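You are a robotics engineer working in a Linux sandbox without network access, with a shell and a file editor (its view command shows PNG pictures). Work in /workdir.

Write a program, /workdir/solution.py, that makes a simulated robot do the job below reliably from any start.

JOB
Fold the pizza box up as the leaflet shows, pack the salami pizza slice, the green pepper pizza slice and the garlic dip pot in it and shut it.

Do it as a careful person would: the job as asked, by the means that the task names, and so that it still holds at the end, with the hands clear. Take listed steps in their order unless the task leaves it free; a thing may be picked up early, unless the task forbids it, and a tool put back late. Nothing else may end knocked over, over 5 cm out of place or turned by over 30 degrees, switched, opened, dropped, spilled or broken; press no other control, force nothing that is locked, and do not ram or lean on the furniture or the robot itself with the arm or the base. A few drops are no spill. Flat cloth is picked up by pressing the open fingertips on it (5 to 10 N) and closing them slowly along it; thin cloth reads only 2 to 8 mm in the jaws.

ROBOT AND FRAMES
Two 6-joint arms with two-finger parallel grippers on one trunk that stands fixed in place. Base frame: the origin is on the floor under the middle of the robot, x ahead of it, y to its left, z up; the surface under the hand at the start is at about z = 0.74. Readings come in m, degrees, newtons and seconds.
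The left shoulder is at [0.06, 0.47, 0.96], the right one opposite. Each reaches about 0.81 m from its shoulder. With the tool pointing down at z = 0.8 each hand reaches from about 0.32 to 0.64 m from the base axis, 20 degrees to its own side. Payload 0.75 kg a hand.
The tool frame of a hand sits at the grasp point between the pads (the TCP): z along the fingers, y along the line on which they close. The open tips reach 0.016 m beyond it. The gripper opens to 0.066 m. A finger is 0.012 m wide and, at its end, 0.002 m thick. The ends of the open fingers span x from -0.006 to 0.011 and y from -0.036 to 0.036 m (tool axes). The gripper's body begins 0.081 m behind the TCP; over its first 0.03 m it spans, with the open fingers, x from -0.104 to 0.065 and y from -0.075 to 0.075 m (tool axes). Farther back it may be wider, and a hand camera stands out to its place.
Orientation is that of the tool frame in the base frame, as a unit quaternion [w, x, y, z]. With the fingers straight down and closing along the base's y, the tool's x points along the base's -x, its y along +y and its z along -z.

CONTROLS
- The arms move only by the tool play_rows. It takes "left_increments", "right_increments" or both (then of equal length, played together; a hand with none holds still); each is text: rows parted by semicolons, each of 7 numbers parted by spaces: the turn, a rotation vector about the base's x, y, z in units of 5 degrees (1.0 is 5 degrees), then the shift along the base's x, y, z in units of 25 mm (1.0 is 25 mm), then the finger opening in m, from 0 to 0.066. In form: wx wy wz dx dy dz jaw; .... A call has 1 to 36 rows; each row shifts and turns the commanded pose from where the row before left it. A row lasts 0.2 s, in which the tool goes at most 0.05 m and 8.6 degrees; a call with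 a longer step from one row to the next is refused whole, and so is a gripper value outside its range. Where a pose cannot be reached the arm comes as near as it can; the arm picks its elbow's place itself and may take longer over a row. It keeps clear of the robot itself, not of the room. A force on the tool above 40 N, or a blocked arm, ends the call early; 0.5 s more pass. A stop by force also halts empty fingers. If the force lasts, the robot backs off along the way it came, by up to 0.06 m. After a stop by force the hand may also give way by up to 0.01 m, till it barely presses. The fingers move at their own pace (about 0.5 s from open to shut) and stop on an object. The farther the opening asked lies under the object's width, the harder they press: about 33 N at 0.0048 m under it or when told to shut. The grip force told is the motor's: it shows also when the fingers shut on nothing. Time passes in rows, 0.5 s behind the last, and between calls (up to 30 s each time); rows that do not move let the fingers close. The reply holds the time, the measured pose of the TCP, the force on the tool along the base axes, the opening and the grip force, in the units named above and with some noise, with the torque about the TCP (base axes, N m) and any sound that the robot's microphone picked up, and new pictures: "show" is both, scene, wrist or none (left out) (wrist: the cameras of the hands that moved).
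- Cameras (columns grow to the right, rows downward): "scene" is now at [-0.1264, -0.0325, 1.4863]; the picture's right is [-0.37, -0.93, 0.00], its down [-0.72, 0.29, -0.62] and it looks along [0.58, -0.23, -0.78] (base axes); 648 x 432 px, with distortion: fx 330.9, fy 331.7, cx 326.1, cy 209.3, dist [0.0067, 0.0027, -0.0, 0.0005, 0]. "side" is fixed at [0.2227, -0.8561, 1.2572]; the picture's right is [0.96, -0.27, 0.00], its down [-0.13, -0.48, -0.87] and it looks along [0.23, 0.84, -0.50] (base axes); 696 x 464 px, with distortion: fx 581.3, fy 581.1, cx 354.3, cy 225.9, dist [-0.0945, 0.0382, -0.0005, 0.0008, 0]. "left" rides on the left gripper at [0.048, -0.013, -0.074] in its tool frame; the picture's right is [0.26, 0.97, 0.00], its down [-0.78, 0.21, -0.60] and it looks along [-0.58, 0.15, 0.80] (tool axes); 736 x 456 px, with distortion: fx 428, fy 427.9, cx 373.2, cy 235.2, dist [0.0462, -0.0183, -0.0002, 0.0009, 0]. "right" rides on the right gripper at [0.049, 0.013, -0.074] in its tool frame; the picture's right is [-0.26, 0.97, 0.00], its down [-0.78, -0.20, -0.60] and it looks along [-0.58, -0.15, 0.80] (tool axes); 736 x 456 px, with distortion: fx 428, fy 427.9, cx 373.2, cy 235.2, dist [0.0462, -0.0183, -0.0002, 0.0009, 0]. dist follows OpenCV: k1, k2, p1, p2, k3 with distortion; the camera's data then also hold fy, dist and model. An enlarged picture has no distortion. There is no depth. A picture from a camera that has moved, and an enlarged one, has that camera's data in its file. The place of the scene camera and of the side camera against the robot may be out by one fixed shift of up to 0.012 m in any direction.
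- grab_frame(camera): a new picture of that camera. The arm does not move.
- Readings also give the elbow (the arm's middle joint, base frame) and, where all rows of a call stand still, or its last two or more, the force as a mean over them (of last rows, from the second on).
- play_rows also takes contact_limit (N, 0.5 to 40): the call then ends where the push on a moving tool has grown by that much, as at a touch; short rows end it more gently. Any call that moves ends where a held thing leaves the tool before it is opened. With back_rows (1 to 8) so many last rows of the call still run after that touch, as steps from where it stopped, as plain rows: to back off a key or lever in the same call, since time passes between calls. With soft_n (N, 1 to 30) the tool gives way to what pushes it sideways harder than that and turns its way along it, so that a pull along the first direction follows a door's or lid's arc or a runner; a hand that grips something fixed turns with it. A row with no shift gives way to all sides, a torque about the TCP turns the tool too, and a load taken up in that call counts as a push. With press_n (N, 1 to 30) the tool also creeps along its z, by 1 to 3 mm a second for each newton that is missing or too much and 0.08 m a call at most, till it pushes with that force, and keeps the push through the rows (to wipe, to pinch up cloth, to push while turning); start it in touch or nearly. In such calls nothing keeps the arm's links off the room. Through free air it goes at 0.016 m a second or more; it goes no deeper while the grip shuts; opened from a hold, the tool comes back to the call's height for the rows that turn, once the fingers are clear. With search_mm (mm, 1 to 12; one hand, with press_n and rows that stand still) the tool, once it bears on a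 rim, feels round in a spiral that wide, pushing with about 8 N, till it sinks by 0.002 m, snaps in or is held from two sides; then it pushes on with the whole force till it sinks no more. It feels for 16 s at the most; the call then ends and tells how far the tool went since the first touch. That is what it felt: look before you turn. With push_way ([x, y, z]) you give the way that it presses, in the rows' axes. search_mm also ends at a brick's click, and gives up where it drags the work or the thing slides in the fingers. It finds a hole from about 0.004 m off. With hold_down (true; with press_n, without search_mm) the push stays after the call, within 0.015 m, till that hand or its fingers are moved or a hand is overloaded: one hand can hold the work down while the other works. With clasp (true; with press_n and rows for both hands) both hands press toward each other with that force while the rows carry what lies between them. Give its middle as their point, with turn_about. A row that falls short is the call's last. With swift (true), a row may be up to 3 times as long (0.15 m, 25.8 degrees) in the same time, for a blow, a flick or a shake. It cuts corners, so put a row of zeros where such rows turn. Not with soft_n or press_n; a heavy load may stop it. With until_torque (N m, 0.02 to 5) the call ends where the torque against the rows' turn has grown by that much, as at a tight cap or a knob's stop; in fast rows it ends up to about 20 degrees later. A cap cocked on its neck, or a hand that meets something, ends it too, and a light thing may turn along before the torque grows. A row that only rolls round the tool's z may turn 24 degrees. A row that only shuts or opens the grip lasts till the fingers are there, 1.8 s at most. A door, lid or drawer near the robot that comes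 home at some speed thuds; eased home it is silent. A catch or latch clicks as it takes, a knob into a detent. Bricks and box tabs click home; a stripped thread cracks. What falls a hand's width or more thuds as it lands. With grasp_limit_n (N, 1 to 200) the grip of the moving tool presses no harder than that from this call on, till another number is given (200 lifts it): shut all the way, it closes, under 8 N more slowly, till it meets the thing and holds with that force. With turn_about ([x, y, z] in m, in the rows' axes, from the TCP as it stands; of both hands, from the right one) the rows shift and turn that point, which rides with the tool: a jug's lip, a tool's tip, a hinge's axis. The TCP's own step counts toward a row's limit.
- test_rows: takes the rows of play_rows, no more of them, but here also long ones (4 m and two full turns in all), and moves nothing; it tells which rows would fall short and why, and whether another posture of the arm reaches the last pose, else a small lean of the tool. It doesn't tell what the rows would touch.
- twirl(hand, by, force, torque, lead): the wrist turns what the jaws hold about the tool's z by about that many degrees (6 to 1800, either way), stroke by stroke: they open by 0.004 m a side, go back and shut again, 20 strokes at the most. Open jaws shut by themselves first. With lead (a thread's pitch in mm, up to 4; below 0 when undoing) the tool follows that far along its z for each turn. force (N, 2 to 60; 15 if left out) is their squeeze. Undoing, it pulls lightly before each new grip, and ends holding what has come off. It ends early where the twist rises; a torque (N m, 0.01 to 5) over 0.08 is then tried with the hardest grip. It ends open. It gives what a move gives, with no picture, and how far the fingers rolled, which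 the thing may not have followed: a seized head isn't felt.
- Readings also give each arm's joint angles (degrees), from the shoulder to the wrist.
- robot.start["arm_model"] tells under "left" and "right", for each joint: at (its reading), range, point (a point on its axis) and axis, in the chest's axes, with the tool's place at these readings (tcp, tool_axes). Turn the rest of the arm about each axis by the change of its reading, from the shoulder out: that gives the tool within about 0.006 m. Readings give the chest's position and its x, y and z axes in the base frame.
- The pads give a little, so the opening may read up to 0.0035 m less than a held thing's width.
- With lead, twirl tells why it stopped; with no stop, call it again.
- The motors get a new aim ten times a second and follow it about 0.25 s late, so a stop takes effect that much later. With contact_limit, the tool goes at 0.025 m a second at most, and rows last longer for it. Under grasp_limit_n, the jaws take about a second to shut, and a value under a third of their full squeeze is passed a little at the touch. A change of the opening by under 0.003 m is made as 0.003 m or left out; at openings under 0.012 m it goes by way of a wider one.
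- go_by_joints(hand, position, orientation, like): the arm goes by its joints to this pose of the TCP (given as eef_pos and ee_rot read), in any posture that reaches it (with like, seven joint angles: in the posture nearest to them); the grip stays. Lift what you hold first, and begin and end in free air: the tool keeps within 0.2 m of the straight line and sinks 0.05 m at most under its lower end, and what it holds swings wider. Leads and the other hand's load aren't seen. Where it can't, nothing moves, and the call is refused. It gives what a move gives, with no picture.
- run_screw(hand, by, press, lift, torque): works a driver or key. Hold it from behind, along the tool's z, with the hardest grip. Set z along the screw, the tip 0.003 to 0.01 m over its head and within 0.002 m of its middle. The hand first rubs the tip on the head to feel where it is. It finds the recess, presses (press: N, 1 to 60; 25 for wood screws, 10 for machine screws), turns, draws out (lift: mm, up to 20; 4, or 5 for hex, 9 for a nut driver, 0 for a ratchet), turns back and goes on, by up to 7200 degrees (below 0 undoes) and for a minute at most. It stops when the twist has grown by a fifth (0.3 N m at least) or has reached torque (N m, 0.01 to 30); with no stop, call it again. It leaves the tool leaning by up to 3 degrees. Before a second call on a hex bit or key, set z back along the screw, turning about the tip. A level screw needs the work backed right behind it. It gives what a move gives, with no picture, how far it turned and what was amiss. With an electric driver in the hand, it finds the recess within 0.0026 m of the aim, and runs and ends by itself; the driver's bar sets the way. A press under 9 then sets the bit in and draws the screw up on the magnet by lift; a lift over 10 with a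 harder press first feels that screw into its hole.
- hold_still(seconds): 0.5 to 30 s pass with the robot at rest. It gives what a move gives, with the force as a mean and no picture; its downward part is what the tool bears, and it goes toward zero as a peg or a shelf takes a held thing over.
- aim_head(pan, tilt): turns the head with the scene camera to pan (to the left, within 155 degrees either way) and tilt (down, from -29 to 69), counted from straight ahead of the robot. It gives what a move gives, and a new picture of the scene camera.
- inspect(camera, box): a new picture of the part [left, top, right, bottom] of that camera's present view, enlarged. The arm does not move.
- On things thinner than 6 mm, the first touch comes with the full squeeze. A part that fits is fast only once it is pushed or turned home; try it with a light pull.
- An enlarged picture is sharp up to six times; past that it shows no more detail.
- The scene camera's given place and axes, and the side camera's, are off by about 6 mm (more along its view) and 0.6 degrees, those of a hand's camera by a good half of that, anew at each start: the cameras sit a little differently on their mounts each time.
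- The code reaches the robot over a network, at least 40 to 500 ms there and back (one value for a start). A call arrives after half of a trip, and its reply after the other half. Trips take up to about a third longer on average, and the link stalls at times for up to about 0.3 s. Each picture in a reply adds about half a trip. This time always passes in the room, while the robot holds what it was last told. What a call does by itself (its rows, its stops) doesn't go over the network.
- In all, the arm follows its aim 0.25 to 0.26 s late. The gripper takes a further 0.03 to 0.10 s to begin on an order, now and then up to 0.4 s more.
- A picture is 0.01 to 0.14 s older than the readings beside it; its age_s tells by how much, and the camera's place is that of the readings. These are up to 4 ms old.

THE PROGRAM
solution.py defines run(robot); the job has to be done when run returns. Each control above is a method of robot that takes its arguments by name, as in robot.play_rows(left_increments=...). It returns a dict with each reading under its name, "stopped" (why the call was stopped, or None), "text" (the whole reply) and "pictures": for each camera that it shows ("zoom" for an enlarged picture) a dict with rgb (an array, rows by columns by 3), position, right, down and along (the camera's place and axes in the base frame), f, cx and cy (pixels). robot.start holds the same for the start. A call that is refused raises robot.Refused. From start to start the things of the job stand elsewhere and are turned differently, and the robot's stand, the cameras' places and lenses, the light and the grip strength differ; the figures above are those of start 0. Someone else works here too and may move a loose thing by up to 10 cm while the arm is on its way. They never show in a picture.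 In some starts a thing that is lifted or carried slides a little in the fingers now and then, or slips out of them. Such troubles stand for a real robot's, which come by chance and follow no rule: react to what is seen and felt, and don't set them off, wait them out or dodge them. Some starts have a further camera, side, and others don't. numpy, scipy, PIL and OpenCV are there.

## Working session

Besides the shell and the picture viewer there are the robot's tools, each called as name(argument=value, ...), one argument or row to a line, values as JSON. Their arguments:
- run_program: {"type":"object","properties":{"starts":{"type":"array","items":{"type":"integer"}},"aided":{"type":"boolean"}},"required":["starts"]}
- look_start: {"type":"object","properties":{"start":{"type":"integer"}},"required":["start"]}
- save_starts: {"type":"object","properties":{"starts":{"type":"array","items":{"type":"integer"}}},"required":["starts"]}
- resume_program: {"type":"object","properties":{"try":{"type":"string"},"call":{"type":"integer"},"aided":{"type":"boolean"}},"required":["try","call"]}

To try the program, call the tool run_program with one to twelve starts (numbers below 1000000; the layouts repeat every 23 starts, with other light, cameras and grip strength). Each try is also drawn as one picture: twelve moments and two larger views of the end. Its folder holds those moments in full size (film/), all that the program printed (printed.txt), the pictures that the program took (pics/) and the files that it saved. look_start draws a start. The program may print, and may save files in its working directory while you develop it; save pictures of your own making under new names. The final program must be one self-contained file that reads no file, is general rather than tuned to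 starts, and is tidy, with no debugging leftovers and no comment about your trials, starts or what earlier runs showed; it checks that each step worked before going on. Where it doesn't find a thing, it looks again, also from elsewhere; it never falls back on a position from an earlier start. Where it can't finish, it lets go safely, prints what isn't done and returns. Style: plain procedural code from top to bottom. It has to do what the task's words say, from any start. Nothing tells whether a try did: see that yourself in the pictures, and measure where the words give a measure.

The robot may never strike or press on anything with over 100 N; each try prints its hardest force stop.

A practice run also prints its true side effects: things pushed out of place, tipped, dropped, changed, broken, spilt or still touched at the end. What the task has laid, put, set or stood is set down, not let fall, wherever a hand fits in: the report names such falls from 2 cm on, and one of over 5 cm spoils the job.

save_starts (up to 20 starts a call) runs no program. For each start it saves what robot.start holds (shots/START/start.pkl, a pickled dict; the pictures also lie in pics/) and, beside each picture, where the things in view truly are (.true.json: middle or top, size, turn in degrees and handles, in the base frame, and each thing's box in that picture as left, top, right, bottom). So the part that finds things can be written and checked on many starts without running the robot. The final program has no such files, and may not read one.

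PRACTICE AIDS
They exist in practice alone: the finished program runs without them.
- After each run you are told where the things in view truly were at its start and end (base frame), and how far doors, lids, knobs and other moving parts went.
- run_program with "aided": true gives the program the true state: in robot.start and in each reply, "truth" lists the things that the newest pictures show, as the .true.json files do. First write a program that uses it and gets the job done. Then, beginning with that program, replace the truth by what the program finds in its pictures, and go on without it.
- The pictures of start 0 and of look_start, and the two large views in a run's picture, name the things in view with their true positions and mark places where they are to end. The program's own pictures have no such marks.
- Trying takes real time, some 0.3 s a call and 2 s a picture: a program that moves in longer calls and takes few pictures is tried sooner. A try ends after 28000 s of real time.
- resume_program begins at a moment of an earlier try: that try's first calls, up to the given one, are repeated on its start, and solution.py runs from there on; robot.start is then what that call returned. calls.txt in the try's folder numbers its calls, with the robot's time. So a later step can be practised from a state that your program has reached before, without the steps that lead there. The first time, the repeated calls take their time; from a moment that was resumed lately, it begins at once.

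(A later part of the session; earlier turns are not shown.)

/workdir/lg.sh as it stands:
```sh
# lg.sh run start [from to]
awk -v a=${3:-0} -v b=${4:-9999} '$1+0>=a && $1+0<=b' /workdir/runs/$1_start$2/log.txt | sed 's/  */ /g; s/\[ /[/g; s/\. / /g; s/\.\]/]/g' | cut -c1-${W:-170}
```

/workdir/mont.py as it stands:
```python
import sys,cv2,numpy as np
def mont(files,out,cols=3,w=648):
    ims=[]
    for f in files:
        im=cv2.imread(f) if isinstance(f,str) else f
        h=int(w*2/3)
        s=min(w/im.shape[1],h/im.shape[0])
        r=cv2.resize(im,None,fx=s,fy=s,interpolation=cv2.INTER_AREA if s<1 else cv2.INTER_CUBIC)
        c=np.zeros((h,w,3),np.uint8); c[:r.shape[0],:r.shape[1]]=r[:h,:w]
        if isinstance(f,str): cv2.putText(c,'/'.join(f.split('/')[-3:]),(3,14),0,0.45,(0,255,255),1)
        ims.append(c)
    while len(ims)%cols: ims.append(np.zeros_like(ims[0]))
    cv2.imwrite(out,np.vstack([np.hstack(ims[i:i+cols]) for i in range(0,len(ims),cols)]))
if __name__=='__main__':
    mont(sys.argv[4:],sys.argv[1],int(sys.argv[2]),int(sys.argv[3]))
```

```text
truly, parts that move: pizza box right side turns from 90 (shut) to 0 (open) degrees: 0 at the start, 0 to 158.4 on the way, 90 at the end; pizza box right back ear turns from 90 (shut) to 0 (open) degrees: 0 at the start, -64.9 to 166.3 on the way, 89.4 at the end; pizza box back wall turns from 90 (shut) to 0 (open) degrees: -0 at the start, -0.7 to 90.5 on the way, 87.6 at the end; pizza box right front ear turns from 90 (shut) to 0 (open) degrees: -0 at the start, -70 to 161.1 on the way, 89.6 at the end; pizza box front wall turns from 90 (shut) to 0 (open) degrees: -0 at the start, -0 to 90.7 on the way, 89.4 at the end; pizza box lid flap turns from 90 (shut) to 0 (open) degrees: 0 at the start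, 0 to 137.1 on the way, 85.5 at the end; pizza box wall top turns from 90 (shut) to 0 (open) degrees: -0 at the start, -0 to 97.5 on the way, 88.7 at the end; pizza box right lid wing turns from 90 (shut) to 0 (open) degrees: 0 at the start, 0 to 168.3 on the way, 97.1 at the end

start 51: the program ran to its end; ended at 1452 s after 575 calls; force stops 0; side effects: none; picture: runs/045_start51/film.png
truly, at the start (base frame, m): pizza box middle [0.406, 0.094, 0.741], turned 163.0 degrees; salami pizza slice middle [0.545, -0.424, 0.762], turned 62.0 degrees; pizza box inside top [0.406, 0.092, 0.743], turned 163.0 degrees; green pepper pizza slice middle [0.467, -0.391, 0.762], turned 71.0 degrees; garlic dip pot middle [0.386, -0.357, 0.763], turned -113.0 degrees; pizza box back wall middle [0.371, -0.022, 0.741], turned to -0.0 degrees (shut 90.0, open 0.0); pizza box right back ear middle [0.26, 0.012, 0.741], turned to 0.0 degrees (shut 90.0, open 0.0); pizza box lid flap middle [0.305, -0.24, 0.741], turned to 0.0 degrees (shut 90.0, open 0.0); pizza box lid middle [0.337, -0.133, 0.741], turned to 0.0 degrees (shut 90.0, open 0.0); pizza box right side middle [0.295, 0.128, 0.741], turned to 0.0 degrees (shut 90.0, open 0.0); pizza box left back ear middle [0.482, -0.056, 0.741], turned to 0.0 degrees (shut 90.0, open 0.0); pizza box right lid wing middle [0.235, -0.105, 0.741], turned to 0.0 degrees (shut 90.0, open 0.0); pizza box left side middle [0.518, 0.06, 0.741], turned to 0.0 degrees (shut 90.0, open 0.0); pizza board middle [0.467, -0.391, 0.746], turned -113.0 degrees; pizza box left lid wing middle [0.438, -0.167, 0.741], turned to 0.0 degrees (shut 90.0, open 0.0); pizza box front wall middle [0.442, 0.21, 0.741], turned to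 -0.0 degrees (shut 90.0, open 0.0)
truly, at the end (base frame, m): pizza box middle [0.348, 0.113, 0.741], turned 175.0 degrees; salami pizza slice middle [0.39, 0.096, 0.753], turned 72.0 degrees; pizza box inside top [0.347, 0.111, 0.743], turned 175.0 degrees; green pepper pizza slice middle [0.301, 0.1, 0.753], turned 99.0 degrees; garlic dip pot middle [0.351, 0.153, 0.754], turned -118.0 degrees; pizza board middle [0.467, -0.391, 0.746], turned -113.0 degrees; pizza box wall top middle [0.356, 0.206, 0.791], turned to 89.0 degrees (shut 90.0, open 0.0); pizza box right front ear middle [0.294, 0.212, 0.766], turned to 89.6 degrees (shut 90.0, open 0.0); pizza box front wall middle [0.356, 0.21, 0.766], turned to 89.4 degrees (shut 90.0, open 0.0); pizza box inner wall middle [0.356, 0.202, 0.767], turned to 90.2 degrees (shut 90.0, open 0.0); pizza box lid flap middle [0.355, 0.198, 0.769], turned to 86.6 degrees (shut 90.0, open 0.0); pizza box left front ear middle [0.418, 0.201, 0.766], turned to 89.6 degrees (shut 90.0, open 0.0); pizza box right side middle [0.256, 0.121, 0.766], turned to 89.9 degrees (shut 90.0, open 0.0); pizza box right lid wing middle [0.262, 0.117, 0.77], turned to 95.6 degrees (shut 90.0, open 0.0); pizza box lid middle [0.347, 0.106, 0.79], turned to 93.1 degrees (shut 90.0, open 0.0); pizza box left lid wing middle [0.433, 0.101, 0.77], turned to 92.7 degrees (shut 90.0, open 0.0)
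truly, parts that move: pizza box back wall turns from 90 (shut) to 0 (open) degrees: -0 at the start, -0.2 to 90.5 on the way, 87.5 at the end; pizza box right back ear turns from 90 (shut) to 0 (open) degrees: 0 at the start, -63.6 to 167.7 on the way, 89.4 at the end; pizza box lid flap turns from 90 (shut) to 0 (open) degrees: 0 at the start, 0 to 135.8 on the way, 86.6 at the end; pizza box lid turns from 90 (shut) to 0 (open) degrees: 0 at the start, -2.9 to 93.3 on the way, 93.1 at the end; pizza box right side turns from 90 (shut) to 0 (open) degrees: 0 at the start, 0 to 157.9 on the way, 89.9 at the end; pizza box left back ear turns from 90 (shut) to 0 (open) degrees: 0 at the start, -65.5 to 155 on the way, 89.4 at the end; pizza box right lid wing turns from 90 (shut) to 0 (open) degrees: 0 at the start, 0 to 165.7 on the way, 95.6 at the end; pizza box left side turns from 90 (shut) to 0 (open) degrees: 0 at the start, 0 to 158.1 on the way, 89.2 at the end

start 52: the program ran to its end; ended at 1375 s after 610 calls; force stops 0; side effects: none; picture: runs/045_start52/film.png
truly, at the start (base frame, m): pizza box middle [0.444, 0.115, 0.741], turned 164.0 degrees; salami pizza slice middle [0.594, -0.347, 0.762], turned 95.0 degrees; pizza box inside top [0.444, 0.113, 0.743], turned 164.0 degrees; green pepper pizza slice middle [0.51, -0.363, 0.762], turned 104.0 degrees; garlic dip pot middle [0.424, -0.378, 0.763], turned -80.0 degrees; pizza box right side middle [0.333, 0.147, 0.741], turned to 0.0 degrees (shut 90.0, open 0.0); pizza box right back ear middle [0.299, 0.031, 0.741], turned to 0.0 degrees (shut 90.0, open 0.0); pizza box back wall middle [0.41, -0.001, 0.741], turned to -0.0 degrees (shut 90.0, open 0.0);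 pizza box right lid wing middle [0.275, -0.086, 0.741], turned to 0.0 degrees (shut 90.0, open 0.0); pizza box right front ear middle [0.367, 0.265, 0.741], turned to -0.0 degrees (shut 90.0, open 0.0); pizza box lid middle [0.378, -0.113, 0.741], turned to 0.0 degrees (shut 90.0, open 0.0); pizza box front wall middle [0.478, 0.231, 0.741], turned to -0.0 degrees (shut 90.0, open 0.0); pizza box left side middle [0.556, 0.083, 0.741], turned to 0.0 degrees (shut 90.0, open 0.0); pizza box left back ear middle [0.522, -0.033, 0.741], turned to 0.0 degrees (shut 90.0, open 0.0); pizza board middle [0.51, -0.362, 0.746], turned -80.0 degrees; pizza box wall top middle [0.486, 0.258, 0.741], turned to -0.0 degrees (shut 90.0, open 0.0)
truly, at the end (base frame, m): pizza box middle [0.348, 0.1, 0.741], turned 175.0 degrees; salami pizza slice middle [0.39, 0.083, 0.753], turned 73.0 degrees; pizza box inside top [0.348, 0.098, 0.743], turned 175.0 degrees; green pepper pizza slice middle [0.302, 0.088, 0.753], turned 98.0 degrees; garlic dip pot middle [0.351, 0.143, 0.754], turned -85.0 degrees; pizza box wall top middle [0.357, 0.193, 0.791], turned to 89.0 degrees (shut 90.0, open 0.0); pizza box right front ear middle [0.295, 0.199, 0.766], turned to 89.6 degrees (shut 90.0, open 0.0); pizza box front wall middle [0.357, 0.196, 0.766], turned to 89.4 degrees (shut 90.0, open 0.0); pizza board middle [0.51, -0.362, 0.746], turned -80.0 degrees; pizza box inner wall middle [0.356, 0.189, 0.767], turned to 90.2 degrees (shut 90.0, open 0.0); pizza box lid flap middle [0.356, 0.185, 0.771], turned to 87.4 degrees (shut 90.0, open 0.0); pizza box left front ear middle [0.419, 0.187, 0.766], turned to 89.6 degrees (shut 90.0, open 0.0); pizza box right side middle [0.257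, 0.109, 0.766], turned to 90.1 degrees (shut 90.0, open 0.0); pizza box right lid wing middle [0.263, 0.104, 0.772], turned to 96.8 degrees (shut 90.0, open 0.0); pizza box lid middle [0.347, 0.093, 0.791], turned to 92.2 degrees (shut 90.0, open 0.0); pizza box left lid wing middle [0.432, 0.089, 0.772], turned to 98.4 degrees (shut 90.0, open 0.0)
truly, parts that move: pizza box right side turns from 90 (shut) to 0 (open) degrees: 0 at the start, 0 to 158.3 on the way, 90.1 at the end; pizza box right back ear turns from 90 (shut) to 0 (open) degrees: 0 at the start, -65.5 to 165.5 on the way, 89.4 at the end; pizza box back wall turns from 90 (shut) to 0 (open) degrees: -0 at the start, -0.3 to 90.5 on the way, 87.4 at the end; pizza box right lid wing turns from 90 (shut) to 0 (open) degrees: 0 at the start, 0 to 166.7 on the way, 96.8 at the end; pizza box right front ear turns from 90 (shut) to 0 (open) degrees: -0 at the start, -69.4 to 158 on the way, 89.6 at the end; pizza box lid turns from 90 (shut) to 0 (open) degrees: 0 at the start, -0.1 to 92.2 on the way, 92.2 at the end; pizza box front wall turns from 90 (shut) to 0 (open) degrees: -0 at the start, -0 to 90.6 on the way, 89.4 at the end; pizza box left side turns from 90 (shut) to 0 (open) degrees: 0 at the start, 0 to 160.4 on the way, 89.3 at the end

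start 53: the program ran to its end; ended at 1145 s after 539 calls; force stops 0; side effects: none; picture: runs/045_start53/film.png
truly, at the start (base frame, m): pizza box middle [0.429, 0.085, 0.741], turned -167.0 degrees; salami pizza slice middle [0.518, -0.404, 0.762], turned 92.0 degrees; pizza box inside top [0.429, 0.083, 0.743], turned -167.0 degrees; green pepper pizza slice middle [0.433, -0.415, 0.762], turned 101.0 degrees; garlic dip pot middle [0.346, -0.426, 0.763], turned -83.0 degrees; pizza box right back ear middle [0.343, -0.059, 0.741], turned to 0.0 degrees (shut 90.0, open 0.0); pizza box right side middle [0.316, 0.058, 0.741], turned to 0.0 degrees (shut 90.0, open 0.0); pizza box back wall middle [0.456, -0.034, 0.741], turned to -0.0 degrees (shut 90.0, open 0.0); pizza box right lid wing middle [0.38, -0.174, 0.741], turned to 0.0 degrees (shut 90.0, open 0.0); pizza board middle [0.433, -0.415, 0.746], turned -83.0 degrees; pizza box right front ear middle [0.288, 0.178, 0.741], turned to -0.0 degrees (shut 90.0, open 0.0); pizza box lid middle [0.482, -0.147, 0.741], turned to 0.0 degrees (shut 90.0, open 0.0); pizza box front wall middle [0.402, 0.203, 0.741], turned to -0.0 degrees (shut 90.0, open 0.0); pizza box left back ear middle [0.569, -0.007, 0.741], turned to 0.0 degrees (shut 90.0, open 0.0); pizza box left side middle [0.542, 0.111, 0.741], turned to 0.0 degrees (shut 90.0, open 0.0); pizza box wall top middle [0.395, 0.23, 0.741], turned to -0.0 degrees (shut 90.0, open 0.0)
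truly, at the end (base frame, m): pizza box middle [0.347, 0.097, 0.741], turned 174.0 degrees; salami pizza slice middle [0.388, 0.076, 0.753], turned 70.0 degrees; pizza box inside top [0.347, 0.096, 0.743], turned 174.0 degrees; green pepper pizza slice middle [0.304, 0.084, 0.753], turned 98.0 degrees; garlic dip pot middle [0.353, 0.138, 0.754], turned -89.0 degrees; pizza board middle [0.433, -0.415, 0.746], turned -83.0 degrees; pizza box wall top middle [0.356, 0.19, 0.791], turned to 88.7 degrees (shut 90.0, open 0.0); pizza box right front ear middle [0.294, 0.197, 0.766], turned to 89.6 degrees (shut 90.0, open 0.0); pizza box front wall middle [0.357, 0.194, 0.766], turned to 89.4 degrees (shut 90.0, open 0.0); pizza box inner wall middle [0.356, 0.187, 0.767], turned to 90.5 degrees (shut 90.0, open 0.0); pizza box lid flap middle [0.356, 0.182, 0.768], turned to 86.4 degrees (shut 90.0, open 0.0); pizza box left front ear middle [0.419, 0.184, 0.766], turned to 89.6 degrees (shut 90.0, open 0.0); pizza box right side middle [0.256, 0.107, 0.766], turned to 89.9 degrees (shut 90.0, open 0.0); pizza box right lid wing middle [0.26, 0.102, 0.77], turned to 89.7 degrees (shut 90.0, open 0.0); pizza box lid middle [0.346, 0.09, 0.789], turned to 93.3 degrees (shut 90.0, open 0.0); pizza box left lid wing middle [0.431, 0.085, 0.77], turned to 97.2 degrees (shut 90.0, open 0.0)
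truly, parts that move: pizza box right back ear turns from 90 (shut) to 0 (open) degrees: 0 at the start, -65.3 to 165.7 on the way, 89.4 at the end; pizza box right side turns from 90 (shut) to 0 (open) degrees: 0 at the start, 0 to 158.4 on the way, 89.9 at the end; pizza box back wall turns from 90 (shut) to 0 (open) degrees: -0 at the start, -0.3 to 90.5 on the way, 87.5 at the end; pizza box right lid wing turns from 90 (shut) to 0 (open) degrees: 0 at the start, 0 to 166.5 on the way, 89.7 at the end; pizza box right front ear turns from 90 (shut) to 0 (open) degrees: -0 at the start, -69.9 to 160.6 on the way, 89.6 at the end; pizza box lid turns from 90 (shut) to 0 (open) degrees: 0 at the start, -0.1 to 93.3 on the way, 93.3 at the end; pizza box front wall turns from 90 (shut) to 0 (open) degrees: -0 at the start, -0 to 90.5 on the way, 89.4 at the end; pizza box left back ear turns from 90 (shut) to 0 (open) degrees: 0 at the start, -76.2 to 153.3 on the way, 89.4 at the end

start 54: the program ran to its end; ended at 1216 s after 557 calls; force stops 0; side effects: none; picture: runs/045_start54/film.png
truly, at the start (base frame, m): pizza box middle [0.449, 0.079, 0.741], turned -170.0 degrees; salami pizza slice middle [0.489, -0.376, 0.762], turned 87.0 degrees; pizza box inside top [0.45, 0.078, 0.743], turned -170.0 degrees; green pepper pizza slice middle [0.404, -0.379, 0.762], turned 96.0 degrees; garlic dip pot middle [0.316, -0.382, 0.763], turned -88.0 degrees; pizza board middle [0.404, -0.379, 0.746], turned -88.0 degrees; pizza box right side middle [0.335, 0.06, 0.741], turned to 0.0 degrees (shut 90.0, open 0.0); pizza box right back ear middle [0.356, -0.059, 0.741], turned to 0.0 degrees (shut 90.0, open 0.0); pizza box back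 wall middle [0.47, -0.04, 0.741], turned to -0.0 degrees (shut 90.0, open 0.0); pizza box right front ear middle [0.314, 0.18, 0.741], turned to -0.0 degrees (shut 90.0, open 0.0); pizza box front wall middle [0.429, 0.199, 0.741], turned to -0.0 degrees (shut 90.0, open 0.0); pizza box right lid wing middle [0.386, -0.176, 0.741], turned to 0.0 degrees (shut 90.0, open 0.0); pizza box wall top middle [0.424, 0.226, 0.741], turned to -0.0 degrees (shut 90.0, open 0.0); pizza box lid middle [0.49, -0.155, 0.741], turned to 0.0 degrees (shut 90.0, open 0.0); pizza box left side middle [0.564, 0.099, 0.741], turned to 0.0 degrees (shut 90.0, open 0.0); pizza box lid flap middle [0.509, -0.264, 0.741], turned to 0.0 degrees (shut 90.0, open 0.0)
truly, at the end (base frame, m): pizza box middle [0.357, 0.098, 0.741], turned 174.0 degrees; salami pizza slice middle [0.397, 0.078, 0.753], turned 70.0 degrees; pizza box inside top [0.357, 0.096, 0.743], turned 174.0 degrees; green pepper pizza slice middle [0.312, 0.09, 0.753], turned 99.0 degrees; garlic dip pot middle [0.362, 0.139, 0.754], turned -95.0 degrees; pizza board middle [0.404, -0.379, 0.746], turned -88.0 degrees; pizza box wall top middle [0.367, 0.191, 0.79], turned to 90.8 degrees (shut 90.0, open 0.0); pizza box right front ear middle [0.305, 0.197, 0.766], turned to 89.6 degrees (shut 90.0, open 0.0); pizza box front wall middle [0.367, 0.194, 0.766], turned to 89.4 degrees (shut 90.0, open 0.0); pizza box inner wall middle [0.366, 0.187, 0.766], turned to 88.4 degrees (shut 90.0, open 0.0); pizza box lid flap middle [0.366, 0.182, 0.767], turned to 86.1 degrees (shut 90.0, open 0.0); pizza box left front ear middle [0.429, 0.184, 0.766], turned to 89.6 degrees (shut 90.0, open 0.0); pizza box right side middle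 [0.266, 0.107, 0.766], turned to 90.0 degrees (shut 90.0, open 0.0); pizza box right lid wing middle [0.272, 0.102, 0.769], turned to 96.3 degrees (shut 90.0, open 0.0); pizza box lid middle [0.356, 0.091, 0.789], turned to 93.6 degrees (shut 90.0, open 0.0); pizza box left lid wing middle [0.441, 0.085, 0.769], turned to 96.7 degrees (shut 90.0, open 0.0)
truly, parts that move: pizza box right side turns from 90 (shut) to 0 (open) degrees: 0 at the start, 0 to 158.4 on the way, 90 at the end; pizza box right back ear turns from 90 (shut) to 0 (open) degrees: 0 at the start, -66.6 to 164.2 on the way, 89.4 at the end; pizza box back wall turns from 90 (shut) to 0 (open) degrees: -0 at the start, -0.2 to 90.5 on the way, 87.5 at the end; pizza box right front ear turns from 90 (shut) to 0 (open) degrees: -0 at the start, -69.5 to 158 on the way, 89.6 at the end; pizza box front wall turns from 90 (shut) to 0 (open) degrees: -0 at the start, -0 to 90.8 on the way, 89.4 at the end; pizza box right lid wing turns from 90 (shut) to 0 (open) degrees: 0 at the start, 0 to 166.6 on the way, 96.3 at the end; pizza box wall top turns from 90 (shut) to 0 (open) degrees: -0 at the start, -0 to 97.4 on the way, 90.8 at the end; pizza box lid turns from 90 (shut) to 0 (open) degrees: 0 at the start, -1.4 to 93.6 on the way, 93.6 at the end

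start 55: the program ran to its end; ended at 1198 s after 554 calls; force stops 0; side effects: none; picture: runs/045_start55/film.png
truly, at the start (base frame, m): pizza box middle [0.39, 0.07, 0.741], turned 159.0 degrees; salami pizza slice middle [0.576, -0.376, 0.762], turned 85.0 degrees; pizza box inside top [0.389, 0.068, 0.743], turned 159.0 degrees; green pepper pizza slice middle [0.491, -0.376, 0.762], turned 94.0 degrees; garlic dip pot middle [0.403, -0.375, 0.763], turned -90.0 degrees; pizza box right back ear middle [0.238, -0.001, 0.741], turned to 0.0 degrees (shut 90.0, open 0.0); pizza box back wall middle [0.346, -0.043, 0.741], turned to -0.0 degrees (shut 90.0, open 0.0); pizza box right side middle [0.281, 0.112, 0.741], turned to 0.0 degrees (shut 90.0, open 0.0); pizza box right lid wing middle [0.203, -0.116, 0.741], turned to 0.0 degrees (shut 90.0, open 0.0); pizza box lid middle [0.304, -0.152, 0.741], turned to 0.0 degrees (shut 90.0, open 0.0); pizza box left back ear middle [0.454, -0.085, 0.741], turned to 0.0 degrees (shut 90.0, open 0.0); pizza box left side middle [0.498, 0.028, 0.741], turned to 0.0 degrees (shut 90.0, open 0.0); pizza box right front ear middle [0.326, 0.226, 0.741], turned to -0.0 degrees (shut 90.0, open 0.0); pizza box left lid wing middle [0.401, -0.193, 0.741], turned to 0.0 degrees (shut 90.0, open 0.0); pizza box front wall middle [0.433, 0.183, 0.741], turned to -0.0 degrees (shut 90.0, open 0.0); pizza box lid flap middle [0.263, -0.255, 0.741], turned to 0.0 degrees (shut 90.0, open 0.0)
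truly, at the end (base frame, m): pizza box middle [0.353, 0.101, 0.741], turned 174.0 degrees; salami pizza slice middle [0.392, 0.078, 0.753], turned 70.0 degrees; pizza box inside top [0.353, 0.099, 0.743], turned 174.0 degrees; green pepper pizza slice middle [0.308, 0.092, 0.753], turned 96.0 degrees; garlic dip pot middle [0.359, 0.145, 0.754], turned -97.0 degrees; pizza board middle [0.491, -0.376, 0.746], turned -90.0 degrees; pizza box wall top middle [0.363, 0.194, 0.791], turned to 89.0 degrees (shut 90.0, open 0.0); pizza box right front ear middle [0.301, 0.2, 0.766], turned to 89.6 degrees (shut 90.0, open 0.0); pizza box front wall middle [0.364, 0.197, 0.766], turned to 89.4 degrees (shut 90.0, open 0.0); pizza box inner wall middle [0.363, 0.19, 0.767], turned to 90.2 degrees (shut 90.0, open 0.0); pizza box lid flap middle [0.362, 0.185, 0.766], turned to 86.0 degrees (shut 90.0, open 0.0); pizza box left front ear middle [0.425, 0.187, 0.766], turned to 89.6 degrees (shut 90.0, open 0.0); pizza box right side middle [0.262, 0.111, 0.766], turned to 89.9 degrees (shut 90.0, open 0.0); pizza box right lid wing middle [0.266, 0.106, 0.769], turned to 90.1 degrees (shut 90.0, open 0.0); pizza box lid middle [0.352, 0.094, 0.788], turned to 93.8 degrees (shut 90.0, open 0.0); pizza box left lid wing middle [0.437, 0.087, 0.769], turned to 96.7 degrees (shut 90.0, open 0.0)
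truly, parts that move: pizza box right back ear turns from 90 (shut) to 0 (open) degrees: 0 at the start, -65.4 to 169.2 on the way, 89.4 at the end; pizza box back wall turns from 90 (shut) to 0 (open) degrees: -0 at the start, -0.3 to 90.5 on the way, 87.5 at the end; pizza box right side turns from 90 (shut) to 0 (open) degrees: 0 at the start, 0 to 158.5 on the way, 89.9 at the end; pizza box right lid wing turns from 90 (shut) to 0 (open) degrees: 0 at the start, 0 to 164.2 on the way, 90.1 at the end; pizza box lid turns from 90 (shut) to 0 (open) degrees: 0 at the start, 0 to 93.8 on the way, 93.8 at the end; pizza box left back ear turns from 90 (shut) to 0 (open) degrees: 0 at the start, -59.5 to 154.6 on the way, 89.5 at the end; pizza box left side turns from 90 (shut) to 0 (open) degrees: 0 at the start, 0 to 156.3 on the way, 89.1 at the end; pizza box right front ear turns from 90 (shut) to 0 (open) degrees: -0 at the start, -70.4 to 158.6 on the way, 89.6 at the end

start 56: the program ran to its end; ended at 1147 s after 543 calls; force stops 0; side effects: none; picture: runs/045_start56/film.png
truly, at the start (base frame, m): pizza box middle [0.47, 0.112, 0.741], turned 173.0 degrees; salami pizza slice middle [0.574, -0.343, 0.762], turned 95.0 degrees; pizza box inside top [0.47, 0.11, 0.743], turned 173.0 degrees; green pepper pizza slice middle [0.491, -0.358, 0.762], turned 104.0 degrees; garlic dip pot middle [0.404, -0.374, 0.763], turned -80.0 degrees; pizza box right back ear middle [0.339, 0.008, 0.741], turned to 0.0 degrees (shut 90.0, open 0.0); pizza box right side middle [0.355, 0.127, 0.741], turned to 0.0 degrees (shut 90.0, open 0.0); pizza box lid flap middle [0.425, -0.234, 0.741], turned to 0.0 degrees (shut 90.0, open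 0.0); pizza box back wall middle [0.454, -0.008, 0.741], turned to -0.0 degrees (shut 90.0, open 0.0); pizza board middle [0.491, -0.358, 0.746], turned -80.0 degrees; pizza box right lid wing middle [0.333, -0.113, 0.741], turned to 0.0 degrees (shut 90.0, open 0.0); pizza box lid middle [0.439, -0.123, 0.741], turned to 0.0 degrees (shut 90.0, open 0.0); pizza box right front ear middle [0.371, 0.249, 0.741], turned to -0.0 degrees (shut 90.0, open 0.0); pizza box left lid wing middle [0.544, -0.14, 0.741], turned to 0.0 degrees (shut 90.0, open 0.0); pizza box left back ear middle [0.569, -0.023, 0.741], turned to 0.0 degrees (shut 90.0, open 0.0); pizza box front wall middle [0.486, 0.232, 0.741], turned to -0.0 degrees (shut 90.0, open 0.0)
truly, at the end (base frame, m): pizza box middle [0.352, 0.099, 0.741], turned 174.0 degrees; salami pizza slice middle [0.394, 0.081, 0.753], turned 71.0 degrees; pizza box inside top [0.351, 0.097, 0.743], turned 174.0 degrees; green pepper pizza slice middle [0.307, 0.09, 0.753], turned 98.0 degrees; garlic dip pot middle [0.357, 0.141, 0.754], turned -85.0 degrees; pizza board middle [0.49, -0.358, 0.746], turned -80.0 degrees; pizza box wall top middle [0.362, 0.192, 0.791], turned to 89.7 degrees (shut 90.0, open 0.0); pizza box right front ear middle [0.3, 0.198, 0.766], turned to 89.6 degrees (shut 90.0, open 0.0); pizza box front wall middle [0.362, 0.195, 0.766], turned to 89.4 degrees (shut 90.0, open 0.0); pizza box inner wall middle [0.361, 0.188, 0.766], turned to 89.4 degrees (shut 90.0, open 0.0); pizza box lid flap middle [0.361, 0.183, 0.766], turned to 86.0 degrees (shut 90.0, open 0.0); pizza box left front ear middle [0.424, 0.185, 0.766], turned to 89.6 degrees (shut 90.0, open 0.0); pizza box right side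 middle [0.261, 0.108, 0.766], turned to 90.0 degrees (shut 90.0, open 0.0); pizza box right lid wing middle [0.265, 0.104, 0.769], turned to 90.5 degrees (shut 90.0, open 0.0); pizza box lid middle [0.351, 0.092, 0.788], turned to 93.8 degrees (shut 90.0, open 0.0); pizza box left lid wing middle [0.437, 0.085, 0.769], turned to 92.1 degrees (shut 90.0, open 0.0)
truly, parts that move: pizza box right back ear turns from 90 (shut) to 0 (open) degrees: 0 at the start, -65.8 to 164.8 on the way, 89.4 at the end; pizza box right side turns from 90 (shut) to 0 (open) degrees: 0 at the start, 0 to 158.6 on the way, 90 at the end; pizza box lid flap turns from 90 (shut) to 0 (open) degrees: 0 at the start, 0 to 137.2 on the way, 86 at the end; pizza box back wall turns from 90 (shut) to 0 (open) degrees: -0 at the start, -0.3 to 90.5 on the way, 87.5 at the end; pizza box right lid wing turns from 90 (shut) to 0 (open) degrees: 0 at the start, 0 to 166.9 on the way, 90.5 at the end; pizza box lid turns from 90 (shut) to 0 (open) degrees: 0 at the start, -0.1 to 93.8 on the way, 93.8 at the end; pizza box right front ear turns from 90 (shut) to 0 (open) degrees: -0 at the start, -70.5 to 158.4 on the way, 89.6 at the end; pizza box left lid wing turns from 90 (shut) to 0 (open) degrees: 0 at the start, 0 to 165.6 on the way, 92.1 at the end
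```

```bash
cd /workdir; python3 anom.py 045 6 | cut -c1-200; echo; cat runs/045_start49/log.txt | cut -c1-300; cat runs/045_start49/calls.txt | cut -c1-250
```

```text
== 045_start40 share [(0.51, '688'), (0.51, '731')] err [] {'edge': 6, 'there': 6, 'push': 16, 'under': 5, 'food': 12, 'grip': 9, 'taken': 4, 'pinch': 1} foodmin 0.6
   cal 100. 100. 100. 94. 100. 100. 100. 100. 97. 100. 96. 100. 93. 100. 94. 99. 100. 100.]
   621 STOP stopped in row 12 (left hand): the force on the tool passed its limit 
   621 MISHAP stopped in row 12 (left hand): the force on the tool passed its limit at 40 N (the readings are fro
   676 STOP stopped in row 13 (left hand): the force on the tool passed its limit 
   676 MISHAP stopped in row 13 (left hand): the force on the tool passed its limit at 40 N (the readings are fro
   719 STOP stopped in row 2 (left hand): the force on the tool passed its limit a
== 045_start46 share [(0.79, '545'), (0.91, '181')] err [] {'edge': 6, 'there': 5, 'push': 16, 'under': 2, 'food': 12, 'grip': 8, 'taken': 1, 'pinch': 1} foodmin 0.59
   cal 99. 95. 100. 99. 99. 90. 100. 81. 98. 93. 84. 97. 98. 98. 97. 79. 97. 99.]
== 045_start47 share [(0.68, '534'), (0.92, '265')] err [] {'edge': 6, 'there': 5, 'push': 16, 'under': 2, 'food': 12, 'grip': 8, 'taken': 1, 'pinch': 1} foodmin 0.51
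   cal 100. 100. 100. 100. 90. 100. 99. 100. 100. 97. 97. 99. 98. 100. 97. 93. 86. 100.]
== 045_start48 share [(0.77, '552'), (0.83, '265')] err [] {'edge': 6, 'there': 5, 'push': 16, 'under': 2, 'food': 12, 'grip': 8, 'taken': 1, 'pinch': 1} foodmin 0.55
   cal 97. 100. 100. 97. 93. 100. 98. 100. 97. 93. 87. 98. 100. 94. 93. 88. 84. 99.]
== 045_start49 share [] err [] {'edge': 0, 'there': 0, 'push': 0, 'under': 0, 'food': 0, 'grip': 0, 'taken': 0, 'pinch': 0} foodmin 0
   4 >> left hand out of reach, approached as far as the arm can: row 6 (row 6: joint 5 at its end (1 is at the s
   4 TROUBLE a pose was out of reach
== 045_start50 share [(0.75, '538'), (0.76, '536')] err [] {'edge': 6, 'there': 5, 'push': 16, 'under': 2, 'food': 12, 'grip': 8, 'taken': 1, 'pinch': 1} foodmin 0.6
   cal 100. 95. 92. 89. 83. 85. 100. 77. 83. 77. 76. 90. 97. 97. 81. 84. 94. 99.]
== 045_start51 share [(0.73, '557'), (0.77, '68')] err [] {'edge': 6, 'there': 6, 'push': 16, 'under': 2, 'food': 12, 'grip': 9, 'taken': 1, 'pinch': 1} foodmin 0.46
   cal 94. 100. 100. 99. 90. 97. 100. 99. 99. 92. 90. 99. 92. 98. 86. 81. 98. 96.]
== 045_start52 share [(0.77, '591'), (0.86, '153')] err [] {'edge': 6, 'there': 6, 'push': 16, 'under': 2, 'food': 12, 'grip': 9, 'taken': 1, 'pinch': 1} foodmin 0.56
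   cal 100. 100. 100. 95. 89. 100. 100. 100. 80. 94. 91. 97. 93. 94. 99. 92. 98. 100.]
== 045_start53 share [(0.68, '522'), (0.74, '511')] err [] {'edge': 6, 'there': 5, 'push': 16, 'under': 2, 'food': 12, 'grip': 8, 'taken': 1, 'pinch': 1} foodmin 0.59
   cal 100. 100. 100. 100. 98. 100. 100. 99. 99. 100. 87. 99. 100. 100. 100. 97. 98. 100.]
== 045_start54 share [(0.81, '540'), (0.85, '544')] err [] {'edge': 6, 'there': 5, 'push': 16, 'under': 2, 'food': 12, 'grip': 8, 'taken': 1, 'pinch': 1} foodmin 0.59
   cal 100. 100. 100. 100. 99. 95. 100. 100. 97. 100. 98. 99. 100. 99. 99. 85. 100. 99.]
== 045_start55 share [(0.58, '533'), (0.64, '535')] err [] {'edge': 6, 'there': 5, 'push': 16, 'under': 2, 'food': 12, 'grip': 8, 'taken': 1, 'pinch': 1} foodmin 0.57
   cal 100. 100. 100. 98. 96. 100. 100. 100. 95. 96. 95. 98. 99. 99. 96. 87. 95. 100.]
== 045_start56 share [(0.73, '61'), (0.74, '53')] err [] {'edge': 6, 'there': 5, 'push': 16, 'under': 2, 'food': 12, 'grip': 8, 'taken': 1, 'pinch': 1} foodmin 0.48
   cal 100. 100. 77. 86. 99. 97. 100. 99. 98. 100. 96. 94. 100. 100. 100. 96. 98. 100.]

0 MARK calibrate
4 >> left hand out of reach, approached as far as the arm can: row 6 (row 6: joint 5 at its end (1 is at the shoulder); short by 0.018 m and 6.0 degrees)
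4 TROUBLE a pose was out of reach
4 END {}
1 0.9 s play_rows
2 1.7 s go_by_joints
3 2.5 s go_by_joints
4 4.8 s play_rows
```

```bash
cd /workdir && grep -n "MARK" runs/045_start40/log.txt; a=$(grep "MARK pack_food" runs/045_start40/log.txt | cut -d' ' -f1); W=140 sh lg.sh 045 40 $a 9999 | head -120
```

```text
1:0 MARK calibrate
4:45 MARK fold_sides
51:139 MARK fold_ears
84:224 MARK fold_front
118:297 MARK fold_lid_edges
190:446 MARK pack_food
219:532 MARK shut_lid
446 look [387.8 154.7 10.9] 1.00 flap 79
446 MARK pack_food
448 look [387.9 154.9 10.9] 1.00
452 grip l [92.4 39.8 29.4] F [-2 0 0] gap 2.3
456 there l [92.5 39.5 28.6] F [9 -4 -1] gap 2.3
460 look [350.9 90.2 -5.3] 1.00
461 food salami 0.64 [563 -382 96] 12.0
467 food salami 0.68 [563 -382 97] 12.0
472 grip r [-5.5 1.1 10.6] F [0 -2 0] gap 34.8
478 over r [-6.3 -0.7 21.7] F [11 -4 -4] gap 34.8
482 off r [-5.4 1.7 102.1] F [0 0 -6] gap 46.7
485 look [350.8 90.2 -5.3] 1.00
486 food salami 0.73 [392.8 75.8 71 ] 3.0
487 food green 0.63 [479 -399 105] 12.0
491 food green 0.64 [479 -399 105] 12.0
493 grip r [-6.1 0.6 9.3] F [-1 -2 4] gap 35.7
499 over r [-8.8 1.8 21.7] F [-3 3 -3] gap 34.8
503 off r [-8.4 -1 103.4] F [1 -1 -5] gap 48.1
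506 look [350.8 90.2 -5.3] 1.00
507 food salami 0.73 [392.8 75.8 71 ] 3.0
508 food green 0.60 [305.7 82.9 99 ] 3.0
509 food garlic 0.86 [392 -417 90] 12.0
513 food garlic 0.78 [392 -416 90] 12.0
516 grip r [0.9 -0.5 19.3] F [-1 -3 0] gap 47.3
522 over r [0.6 0.2 33.3] F [19 -8 -7] gap 47.3
526 off r [-1 -1.7 103.9] F [0 0 -5] gap 59.4
529 look [350.8 90.2 -5.3] 1.00
530 food salami 0.73 [392.8 75.8 71 ] 3.0
531 food green 0.60 [305.7 82.9 99 ] 3.0
532 food garlic 0.90 [352.3 128.5 90 ] 3.0
532 MARK shut_lid
534 look [350.8 90.2 -5.3] 1.00
540 rim l [92.1 39.7 35.8] F [2 -1 1] gap 2.0
544 pinch r [83 -266.2 23.7] F [2 2 0] gap 2.3
545 raised r [88 -173.6 144.4] F [-8 -15 -2] gap 3.5
551 look [350.1 92.6 -6.5] 0.99 back wall 10 lid 3
553 under r [25.2 -311.6 28.4] F [-4 -6 5] gap 0.0
554 lid 51 r [22.9 -234.1 166.4] F [1 -1 -5] gap 0.0
555 lid 90 r [20.6 -106.4 145.4] F [-6 -8 2] gap 0.0
556 lid 129 r [31.2 -46.7 119.3] F [-1 -6 6] gap 0.0
560 ajar r [23.6 -23.7 86.5] F [-3 -6 6] gap 0.0
562 look [346.6 101.6 -8.8] 0.66
564 look [346.7 102.5 -8.7] 0.64
566 taken l [2.1 46.6 102.7] F [6 -3 0] gap 51.0
568 look [347.8 109.6 -8.7] 0.60
572 backed r [2.8 -103.8 27.2] F [-3 -14 7] gap 0.0
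573 tuck l [-1.8 40 100.8] F [1 0 4] gap 34.2
573 r [-1.9 -97.1 28.2] F [-2 -10 4] gap 0.0
574 tuck l [-3 45.2 77.1] F [0 -1 2] gap 34.5
574 r [-2.7 -96.2 28.5] F [-1 -5 4] gap 0.0
575 tuck l [3.4 58 75.2] F [-5 5 2] gap 60.6
575 r [-3.7 -95.6 28.7] F [0 -1 2] gap 0.0
576 tuck l [2 58 52.6] F [2 0 4] gap 60.6
576 r [-4.1 -96 27.9] F [1 -2 1] gap 0.0
577 tuck l [-0.1 59.5 47.1] F [-2 2 2] gap 60.6
577 r [-4.2 -96.1 27.6] F [1 -2 2] gap 0.0
584 look [353 153.5 -9.3] 0.74 back wall 34 lid 56
585 look [353 154 -9.5] 0.72 flap 92
587 look [352.9 154 -9.5] 0.73
593 rim l [93.5 40 38 ] F [2 0 6] gap 2.0
594 under r [14.4 -247 162.1] F [-3 -5 3] gap 0.0
595 lid 86 r [12.9 -113.7 142.7] F [-3 -9 2] gap 0.0
596 lid 107 r [16.7 -70.8 132.4] F [-3 -11 3] gap 0.0
597 lid 128 r [15.4 -45.4 109.9] F [-3 -9 4] gap 0.0
601 ajar r [13.2 -21 83.1] F [-5 -11 6] gap 0.0
603 look [353 148.1 -9.6] 0.59
605 look [122.4 147.1 4.2] 0.81
607 look [348 118.2 -9.6] 0.85
609 look [347.9 118.2 -9.5] 0.63
612 taken l [0.2 46.6 98.1] F [1 0 4] gap 47.8
614 look [354 155.7 -9.9] 0.70
617 backed r [5.1 -103.6 30.1] F [-3 -12 5] gap 0.0
618 tuck l [-0.6 39 100.4] F [1 1 4] gap 32.8
618 r [2.6 -97.4 33.4] F [-1 -7 5] gap 0.0
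619 tuck l [1.7 42.8 87.7] F [0 3 17] gap 34.2
619 r [3.1 -95.4 36.9] F [0 -5 7] gap 0.0
620 tuck l [2.1 43 82.2] F [-7 -1 9] gap 58.9
620 r [2.9 -93.7 38.2] F [1 2 7] gap 0.0
621 STOP stopped in row 12 (left hand): the force on the tool passed its limit 
621 MISHAP stopped in row 12 (left hand): the force on the tool passed its limit at 40 N (the readings are from after the stop); the command
633 look [354.3 149.2 -9.2] 0.53 back wall 74 lid 25
635 look [354.7 150.7 -9.2] 0.57 back wall 73 lid 29
641 look [360.8 187.9 -9.1] 0.72 back wall 38 lid 56
642 look [360.7 188 -8.8] 0.72 flap 91
644 look [360.7 187.9 -9.1] 0.70
648 rim l [90.8 39.1 37.5] F [9 -1 0] gap 2.0
649 under r [21.6 -232.1 158.4] F [-4 -6 3] gap 0.0
650 lid 87 r [17.7 -111.2 142.9] F [-4 -10 1] gap 0.0
651 lid 108 r [23.8 -69.7 132.1] F [-5 -13 2] gap 0.0
652 lid 129 r [19.6 -44.3 109.9] F [-2 -8 3] gap 0.0
656 ajar r [18.1 -21.7 83.5] F [-4 -13 5] gap 0.0
658 look [356.8 179.4 -9.1] 0.57
660 look [125.7 172.4 4.8] 0.80
662 look [352.6 153.2 -9.1] 0.85
664 look [352.7 153.2 -9.1] 0.64
666 taken l [-1.3 47.3 100.7] F [2 -1 4] gap 47.6
668 look [356.6 179.9 -9 ] 0.60
672 backed r [4.3 -102.1 30.3] F [-4 -13 5] gap 0.0
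673 tuck l [-2.9 39.5 102.5] F [1 0 4] gap 34.2
673 r [0.8 -96.7 32.2] F [-2 -8 2] gap 0.0
674 tuck l [-1.7 45.9 82.9] F [1 -1 8] gap 36.2
674 r [0.5 -92.7 38.1] F [0 -2 6] gap 0.0
675 tuck l [0.6 51.7 80.5] F [-6 0 5] gap 60.9
675 r [-0 -94.6 33.8] F [0 1 2] gap 0.0
676 STOP stopped in row 13 (left hand): the force on the tool passed its limit 
676 MISHAP stopped in row 13 (left hand): the force on the tool passed its limit at 40 N (the readings are from after the stop); the command
688 look [358.9 178.6 -9.1] 0.51 back wall 74 lid 25
690 look [358.6 180.9 -10 ] 0.62 back wall 71 lid 27
691 look [359 181.4 -9.5] 0.64 flap 95
693 look [359.2 181.5 -9.4] 0.66
697 rim l [91.6 40.1 36.8] F [2 0 2] gap 2.0
698 under r [19.2 -218 157.3] F [-4 -6 3] gap 0.0
699 lid 91 r [18.4 -102.6 142.5] F [-4 -9 2] gap 0.0
700 lid 112 r [23.1 -64.5 126.7] F [-4 -14 2] gap 0.0
701 lid 130 r [23.5 -40.9 112.5] F [1 -1 4] gap 0.0
705 ajar r [19 -22.7 81.1] F [-4 -10 5] gap 0.0
707 look [357.9 179 -9 ] 0.61
709 taken l [-1.3 45 101.5] F [1 -2 4] gap 46.7
711 look [358 179.8 -9.2] 0.64
714 backed r [0.6 -99 31.5] F [-3 -11 3] gap 0.0
```

```bash
cd /workdir && d=runs/045_start40; python3 mont.py m.png 3 520 $d/p534_zoom.jpg $d/p551_zoom.jpg $d/p562_zoom.jpg $d/p568_zoom.jpg $d/p584_zoom.jpg $d/p603_zoom.jpg; ls $d/film | head -20; W=140 sh lg.sh 045 40 224 297
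```

```text
00_0s.png
01_49s.png
02_114s.png
03_188s.png
04_301s.png
05_470s.png
06_648s.png
07_844s.png
08_1043s.png
09_1275s.png
10_1459s.png
11_1574s.png
224 look [391.6 113.4 -5.5] 1.00 near side 73 near front ear 85
224 MARK fold_front
226 look [391.6 113.4 -5.5] 1.00
229 look [392.7 115.6 -5.5] 1.00
235 out l [17.3 0.4 96.5] F [1 0 -6] gap 50.2
240 out l [19.5 1.6 95.2] F [0 0 -5] gap 50.2
245 edge l [112 1.4 -0.7] F [15 9 18] gap 66.1
246 toe l [101.7 0.4 -1.5] F [11 0 0] gap 66.1
247 arc 14 l [98.8 0.4 18.1] F [9 0 -4] gap 66.1
248 arc 22 l [93 0.4 32.5] F [7 4 -4] gap 66.1
249 arc 30 l [86.9 -0.1 45.1] F [6 2 -4] gap 66.1
250 arc 38 l [78 -1.1 54.4] F [6 2 -4] gap 58.9
251 arc 44 l [68.3 -2.8 59.8] F [2 -4 -4] gap 54.2
252 arc 55 l [52.2 -1.7 67.2] F [4 3 -3] gap 44.1
253 arc 67 l [35.3 -1.1 69.4] F [6 10 2] gap 33.1
254 arc 79 l [14.8 -1 75 ] F [6 10 2] gap 30.2
255 arc 88 l [3.6 -0.9 76.5] F [6 10 2] gap 30.2
256 back l [81.3 -2.7 45.3] F [-1 -1 2] gap 58.0
261 look [392.6 115.9 -5.4] 0.99 front wall 44
265 under l [72.3 -1.2 55.8] F [2 -6 -4] gap 56.0
266 roll 1.0 l [-8.2 0.3 90.4] F [5 8 3] gap 55.7
267 roll 2.0 l [-25.9 0.8 80.9] F [6 8 4] gap 56.0
268 roll 3.0 l [-38.2 0.7 61.6] F [3 3 7] gap 56.5
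269 roll 4.0 l [-36 0.8 38.7] F [1 3 3] gap 56.8
270 roll 5.0 l [-20.9 -2.5 11.2] F [1 7 6] gap 56.5
271 low l [-2.3 -3.5 2.1] F [4 7 6] gap 42.3
272 clamp l [-1.5 -3.6 2.6] F [-9 -1 -4] gap 8.4
274 >> heard: click, click
276 drag l [-4 -3.7 1.8] F [-9 3 21] gap 26.1
278 free l [-7.7 -5.2 1.8] F [7 9 7] gap 23.8
285 look [392 116.5 -5.1] 1.00 front wall 90 wall top 105 inner wall 91
287 look [392.1 116.6 -5.1] 1.00
292 ridge 5 l [-0.1 91.1 53 ] F [-2 2 12] gap 65.3
293 ridge 22 l [0 91 52.1] F [-4 2 26] gap 65.3
297 look [392 116.3 -5.1] 1.00
297 MARK fold_lid_edges
```

View /workdir/m.png

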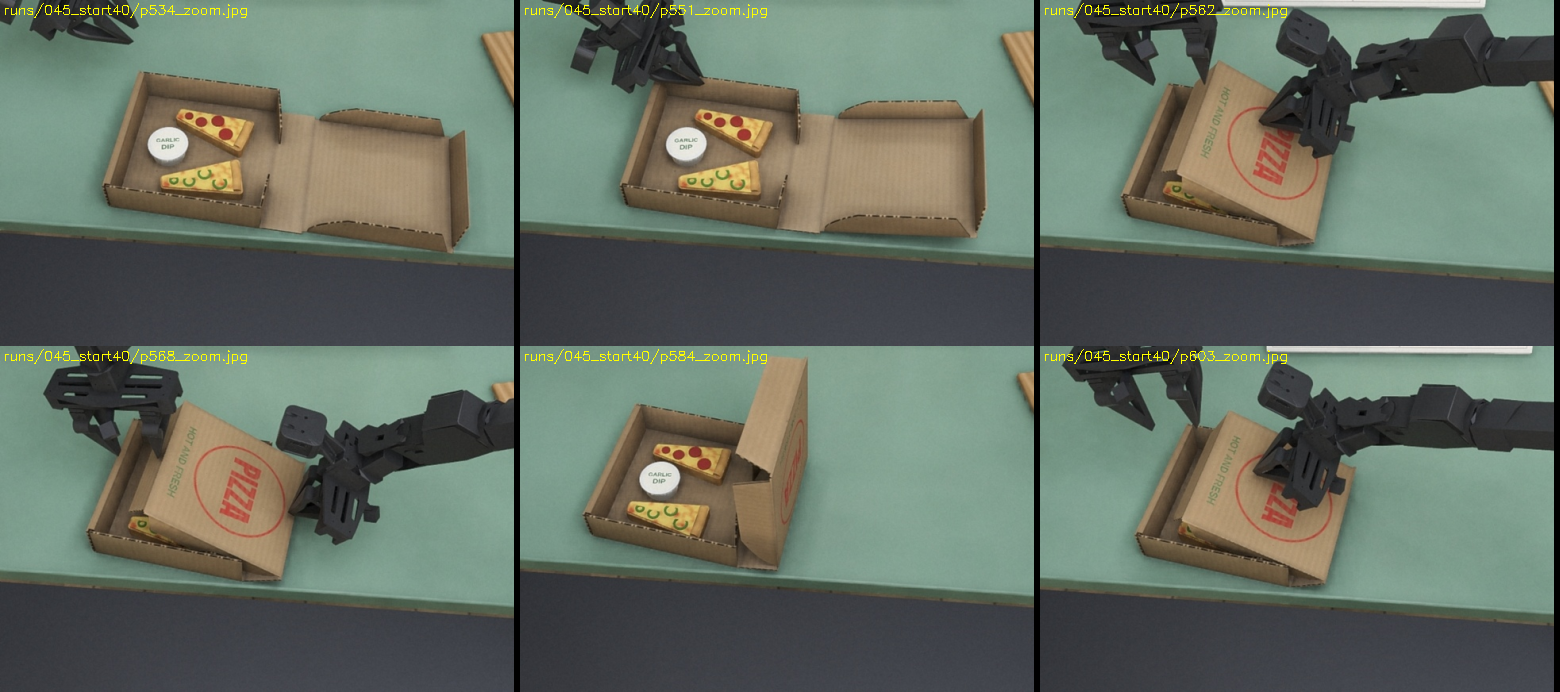

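```bash
cd /workdir && for s in 46 47 48 50 51 52 53 54 55 56; do echo -n "$s: "; a=$(grep " pinch " runs/045_start$s/log.txt | cut -d' ' -f1); W=100 sh lg.sh 045 $s $a 9999 | grep -E " (look|ajar|lid 90|lid 129) " | sed 's/gap.*//; s/ r \[[^]]*\]//' | head -7 | tr '\n' '|'; echo; done; f=""; for s in 55 47 53 54; do a=$(grep " ajar " runs/045_start$s/log.txt | cut -d' ' -f1); f="$f runs/045_start$s/p$((a+2))_zoom.jpg"; done; python3 mont.py m.png 2 640 $f
```

```text
46: 534 look [347.2 93.1 -6.8] 0.98 back wall 12 lid 0|538 lid 90 F [-4 -9 2] |539 lid 129 F [-3 -6 4] |543 ajar F [-4 -8 6] |545 look [348.7 99.6 -5.7] 0.79|550 look [348.7 100.1 -5.6] 1.00|564 look [348.6 103.1 -5.6] 1.00 back wall 88 lid 92|
47: 523 look [350.9 93.7 -7.1] 1.00 back wall 12 lid 0|527 lid 90 F [-4 -9 2] |528 lid 129 F [-3 -6 4] |532 ajar F [-3 -9 6] |534 look [351.7 96.2 -7.4] 0.68|539 look [352.3 97.8 -6.3] 1.00|553 look [351.6 101 -6.3] 1.00 back wall 88 lid 92|
48: 541 look [350.4 96.5 -6.2] 0.84 back wall 10 lid 4|545 lid 90 F [-5 -9 1] |546 lid 129 F [-4 -8 4] |550 ajar F [-5 -7 6] |552 look [350.3 100.3 -6 ] 0.77|557 look [350.2 100.7 -5.7] 1.00|570 look [349.8 103.3 -5.6] 1.00 back wall 89 lid 92|
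50: 525 look [352.8 97.8 -7.6] 0.99 back wall 10 lid 3|529 lid 90 F [-4 -10 2] |530 lid 129 F [-3 -8 3] |534 ajar F [-4 -8 6] |536 look [355.3 105.3 -6.3] 0.76|538 look [355.2 105.3 -6.3] 0.75|544 look [355 106.1 -5.8] 1.00|
51: 544 look [349 93.7 -6.3] 0.80 back wall 11 lid 0|548 lid 90 F [-5 -10 2] |549 lid 129 F [-4 -9 5] |553 ajar F [-4 -8 6] |555 look [354.3 110.2 -4.8] 0.80|557 look [354.3 110.2 -4.9] 0.73|561 look [353.7 110 -5.3] 0.98|
52: 580 look [347.1 95 -5.5] 0.99 back wall 10 lid 3|584 lid 90 F [-6 -9 1] |585 lid 129 F [-4 -8 5] |589 ajar F [-4 -7 6] |591 look [347.2 100.8 -5 ] 0.77|597 look [346.9 100.9 -4.8] 1.00|610 look [346.9 103.1 -5 ] 1.00 back wall 89 lid 92|
53: 511 look [350.3 96.3 -6.6] 0.74 back wall 12 lid 0|515 lid 90 F [-4 -9 1] |516 lid 129 F [-4 -8 5] |520 ajar F [-4 -8 6] |522 look [351.4 98.4 -6.1] 0.68|526 look [350.9 99.3 -5.5] 0.89|539 look [350.8 102.9 -5.4] 0.91 back wall 89 lid 91|
54: 529 look [351.5 93.1 -7.5] 0.89 back wall 12 lid 0|533 lid 90 F [-4 -8 2] |534 lid 129 F [-2 -6 5] |538 ajar F [-3 -8 5] |540 look [354.4 98.1 -6.5] 0.81|544 look [354.8 98.5 -6.3] 0.85|557 look [354 99.4 -6.3] 1.00 back wall 89 lid 92|
55: 522 look [351.4 96.1 -6.7] 0.96 back wall 10 lid 3|526 lid 90 F [-4 -10 1] |527 lid 129 F [-4 -7 4] |531 ajar F [-4 -9 5] |533 look [352.4 99.6 -6.8] 0.58|535 look [352.2 99.1 -7.3] 0.64|540 look [352.7 100.8 -6 ] 1.00|
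56: 514 look [348.6 94.9 -6.3] 0.76 back wall 10 lid 3|518 lid 90 F [-5 -9 2] |519 lid 129 F [-3 -7 3] |523 ajar F [-1 -4 5] |525 look [349.1 100.9 -5.5] 0.80|529 look [349.9 100.5 -6 ] 0.81|543 look [349.3 102.2 -6 ] 0.96 back wall 89 lid 92|
```

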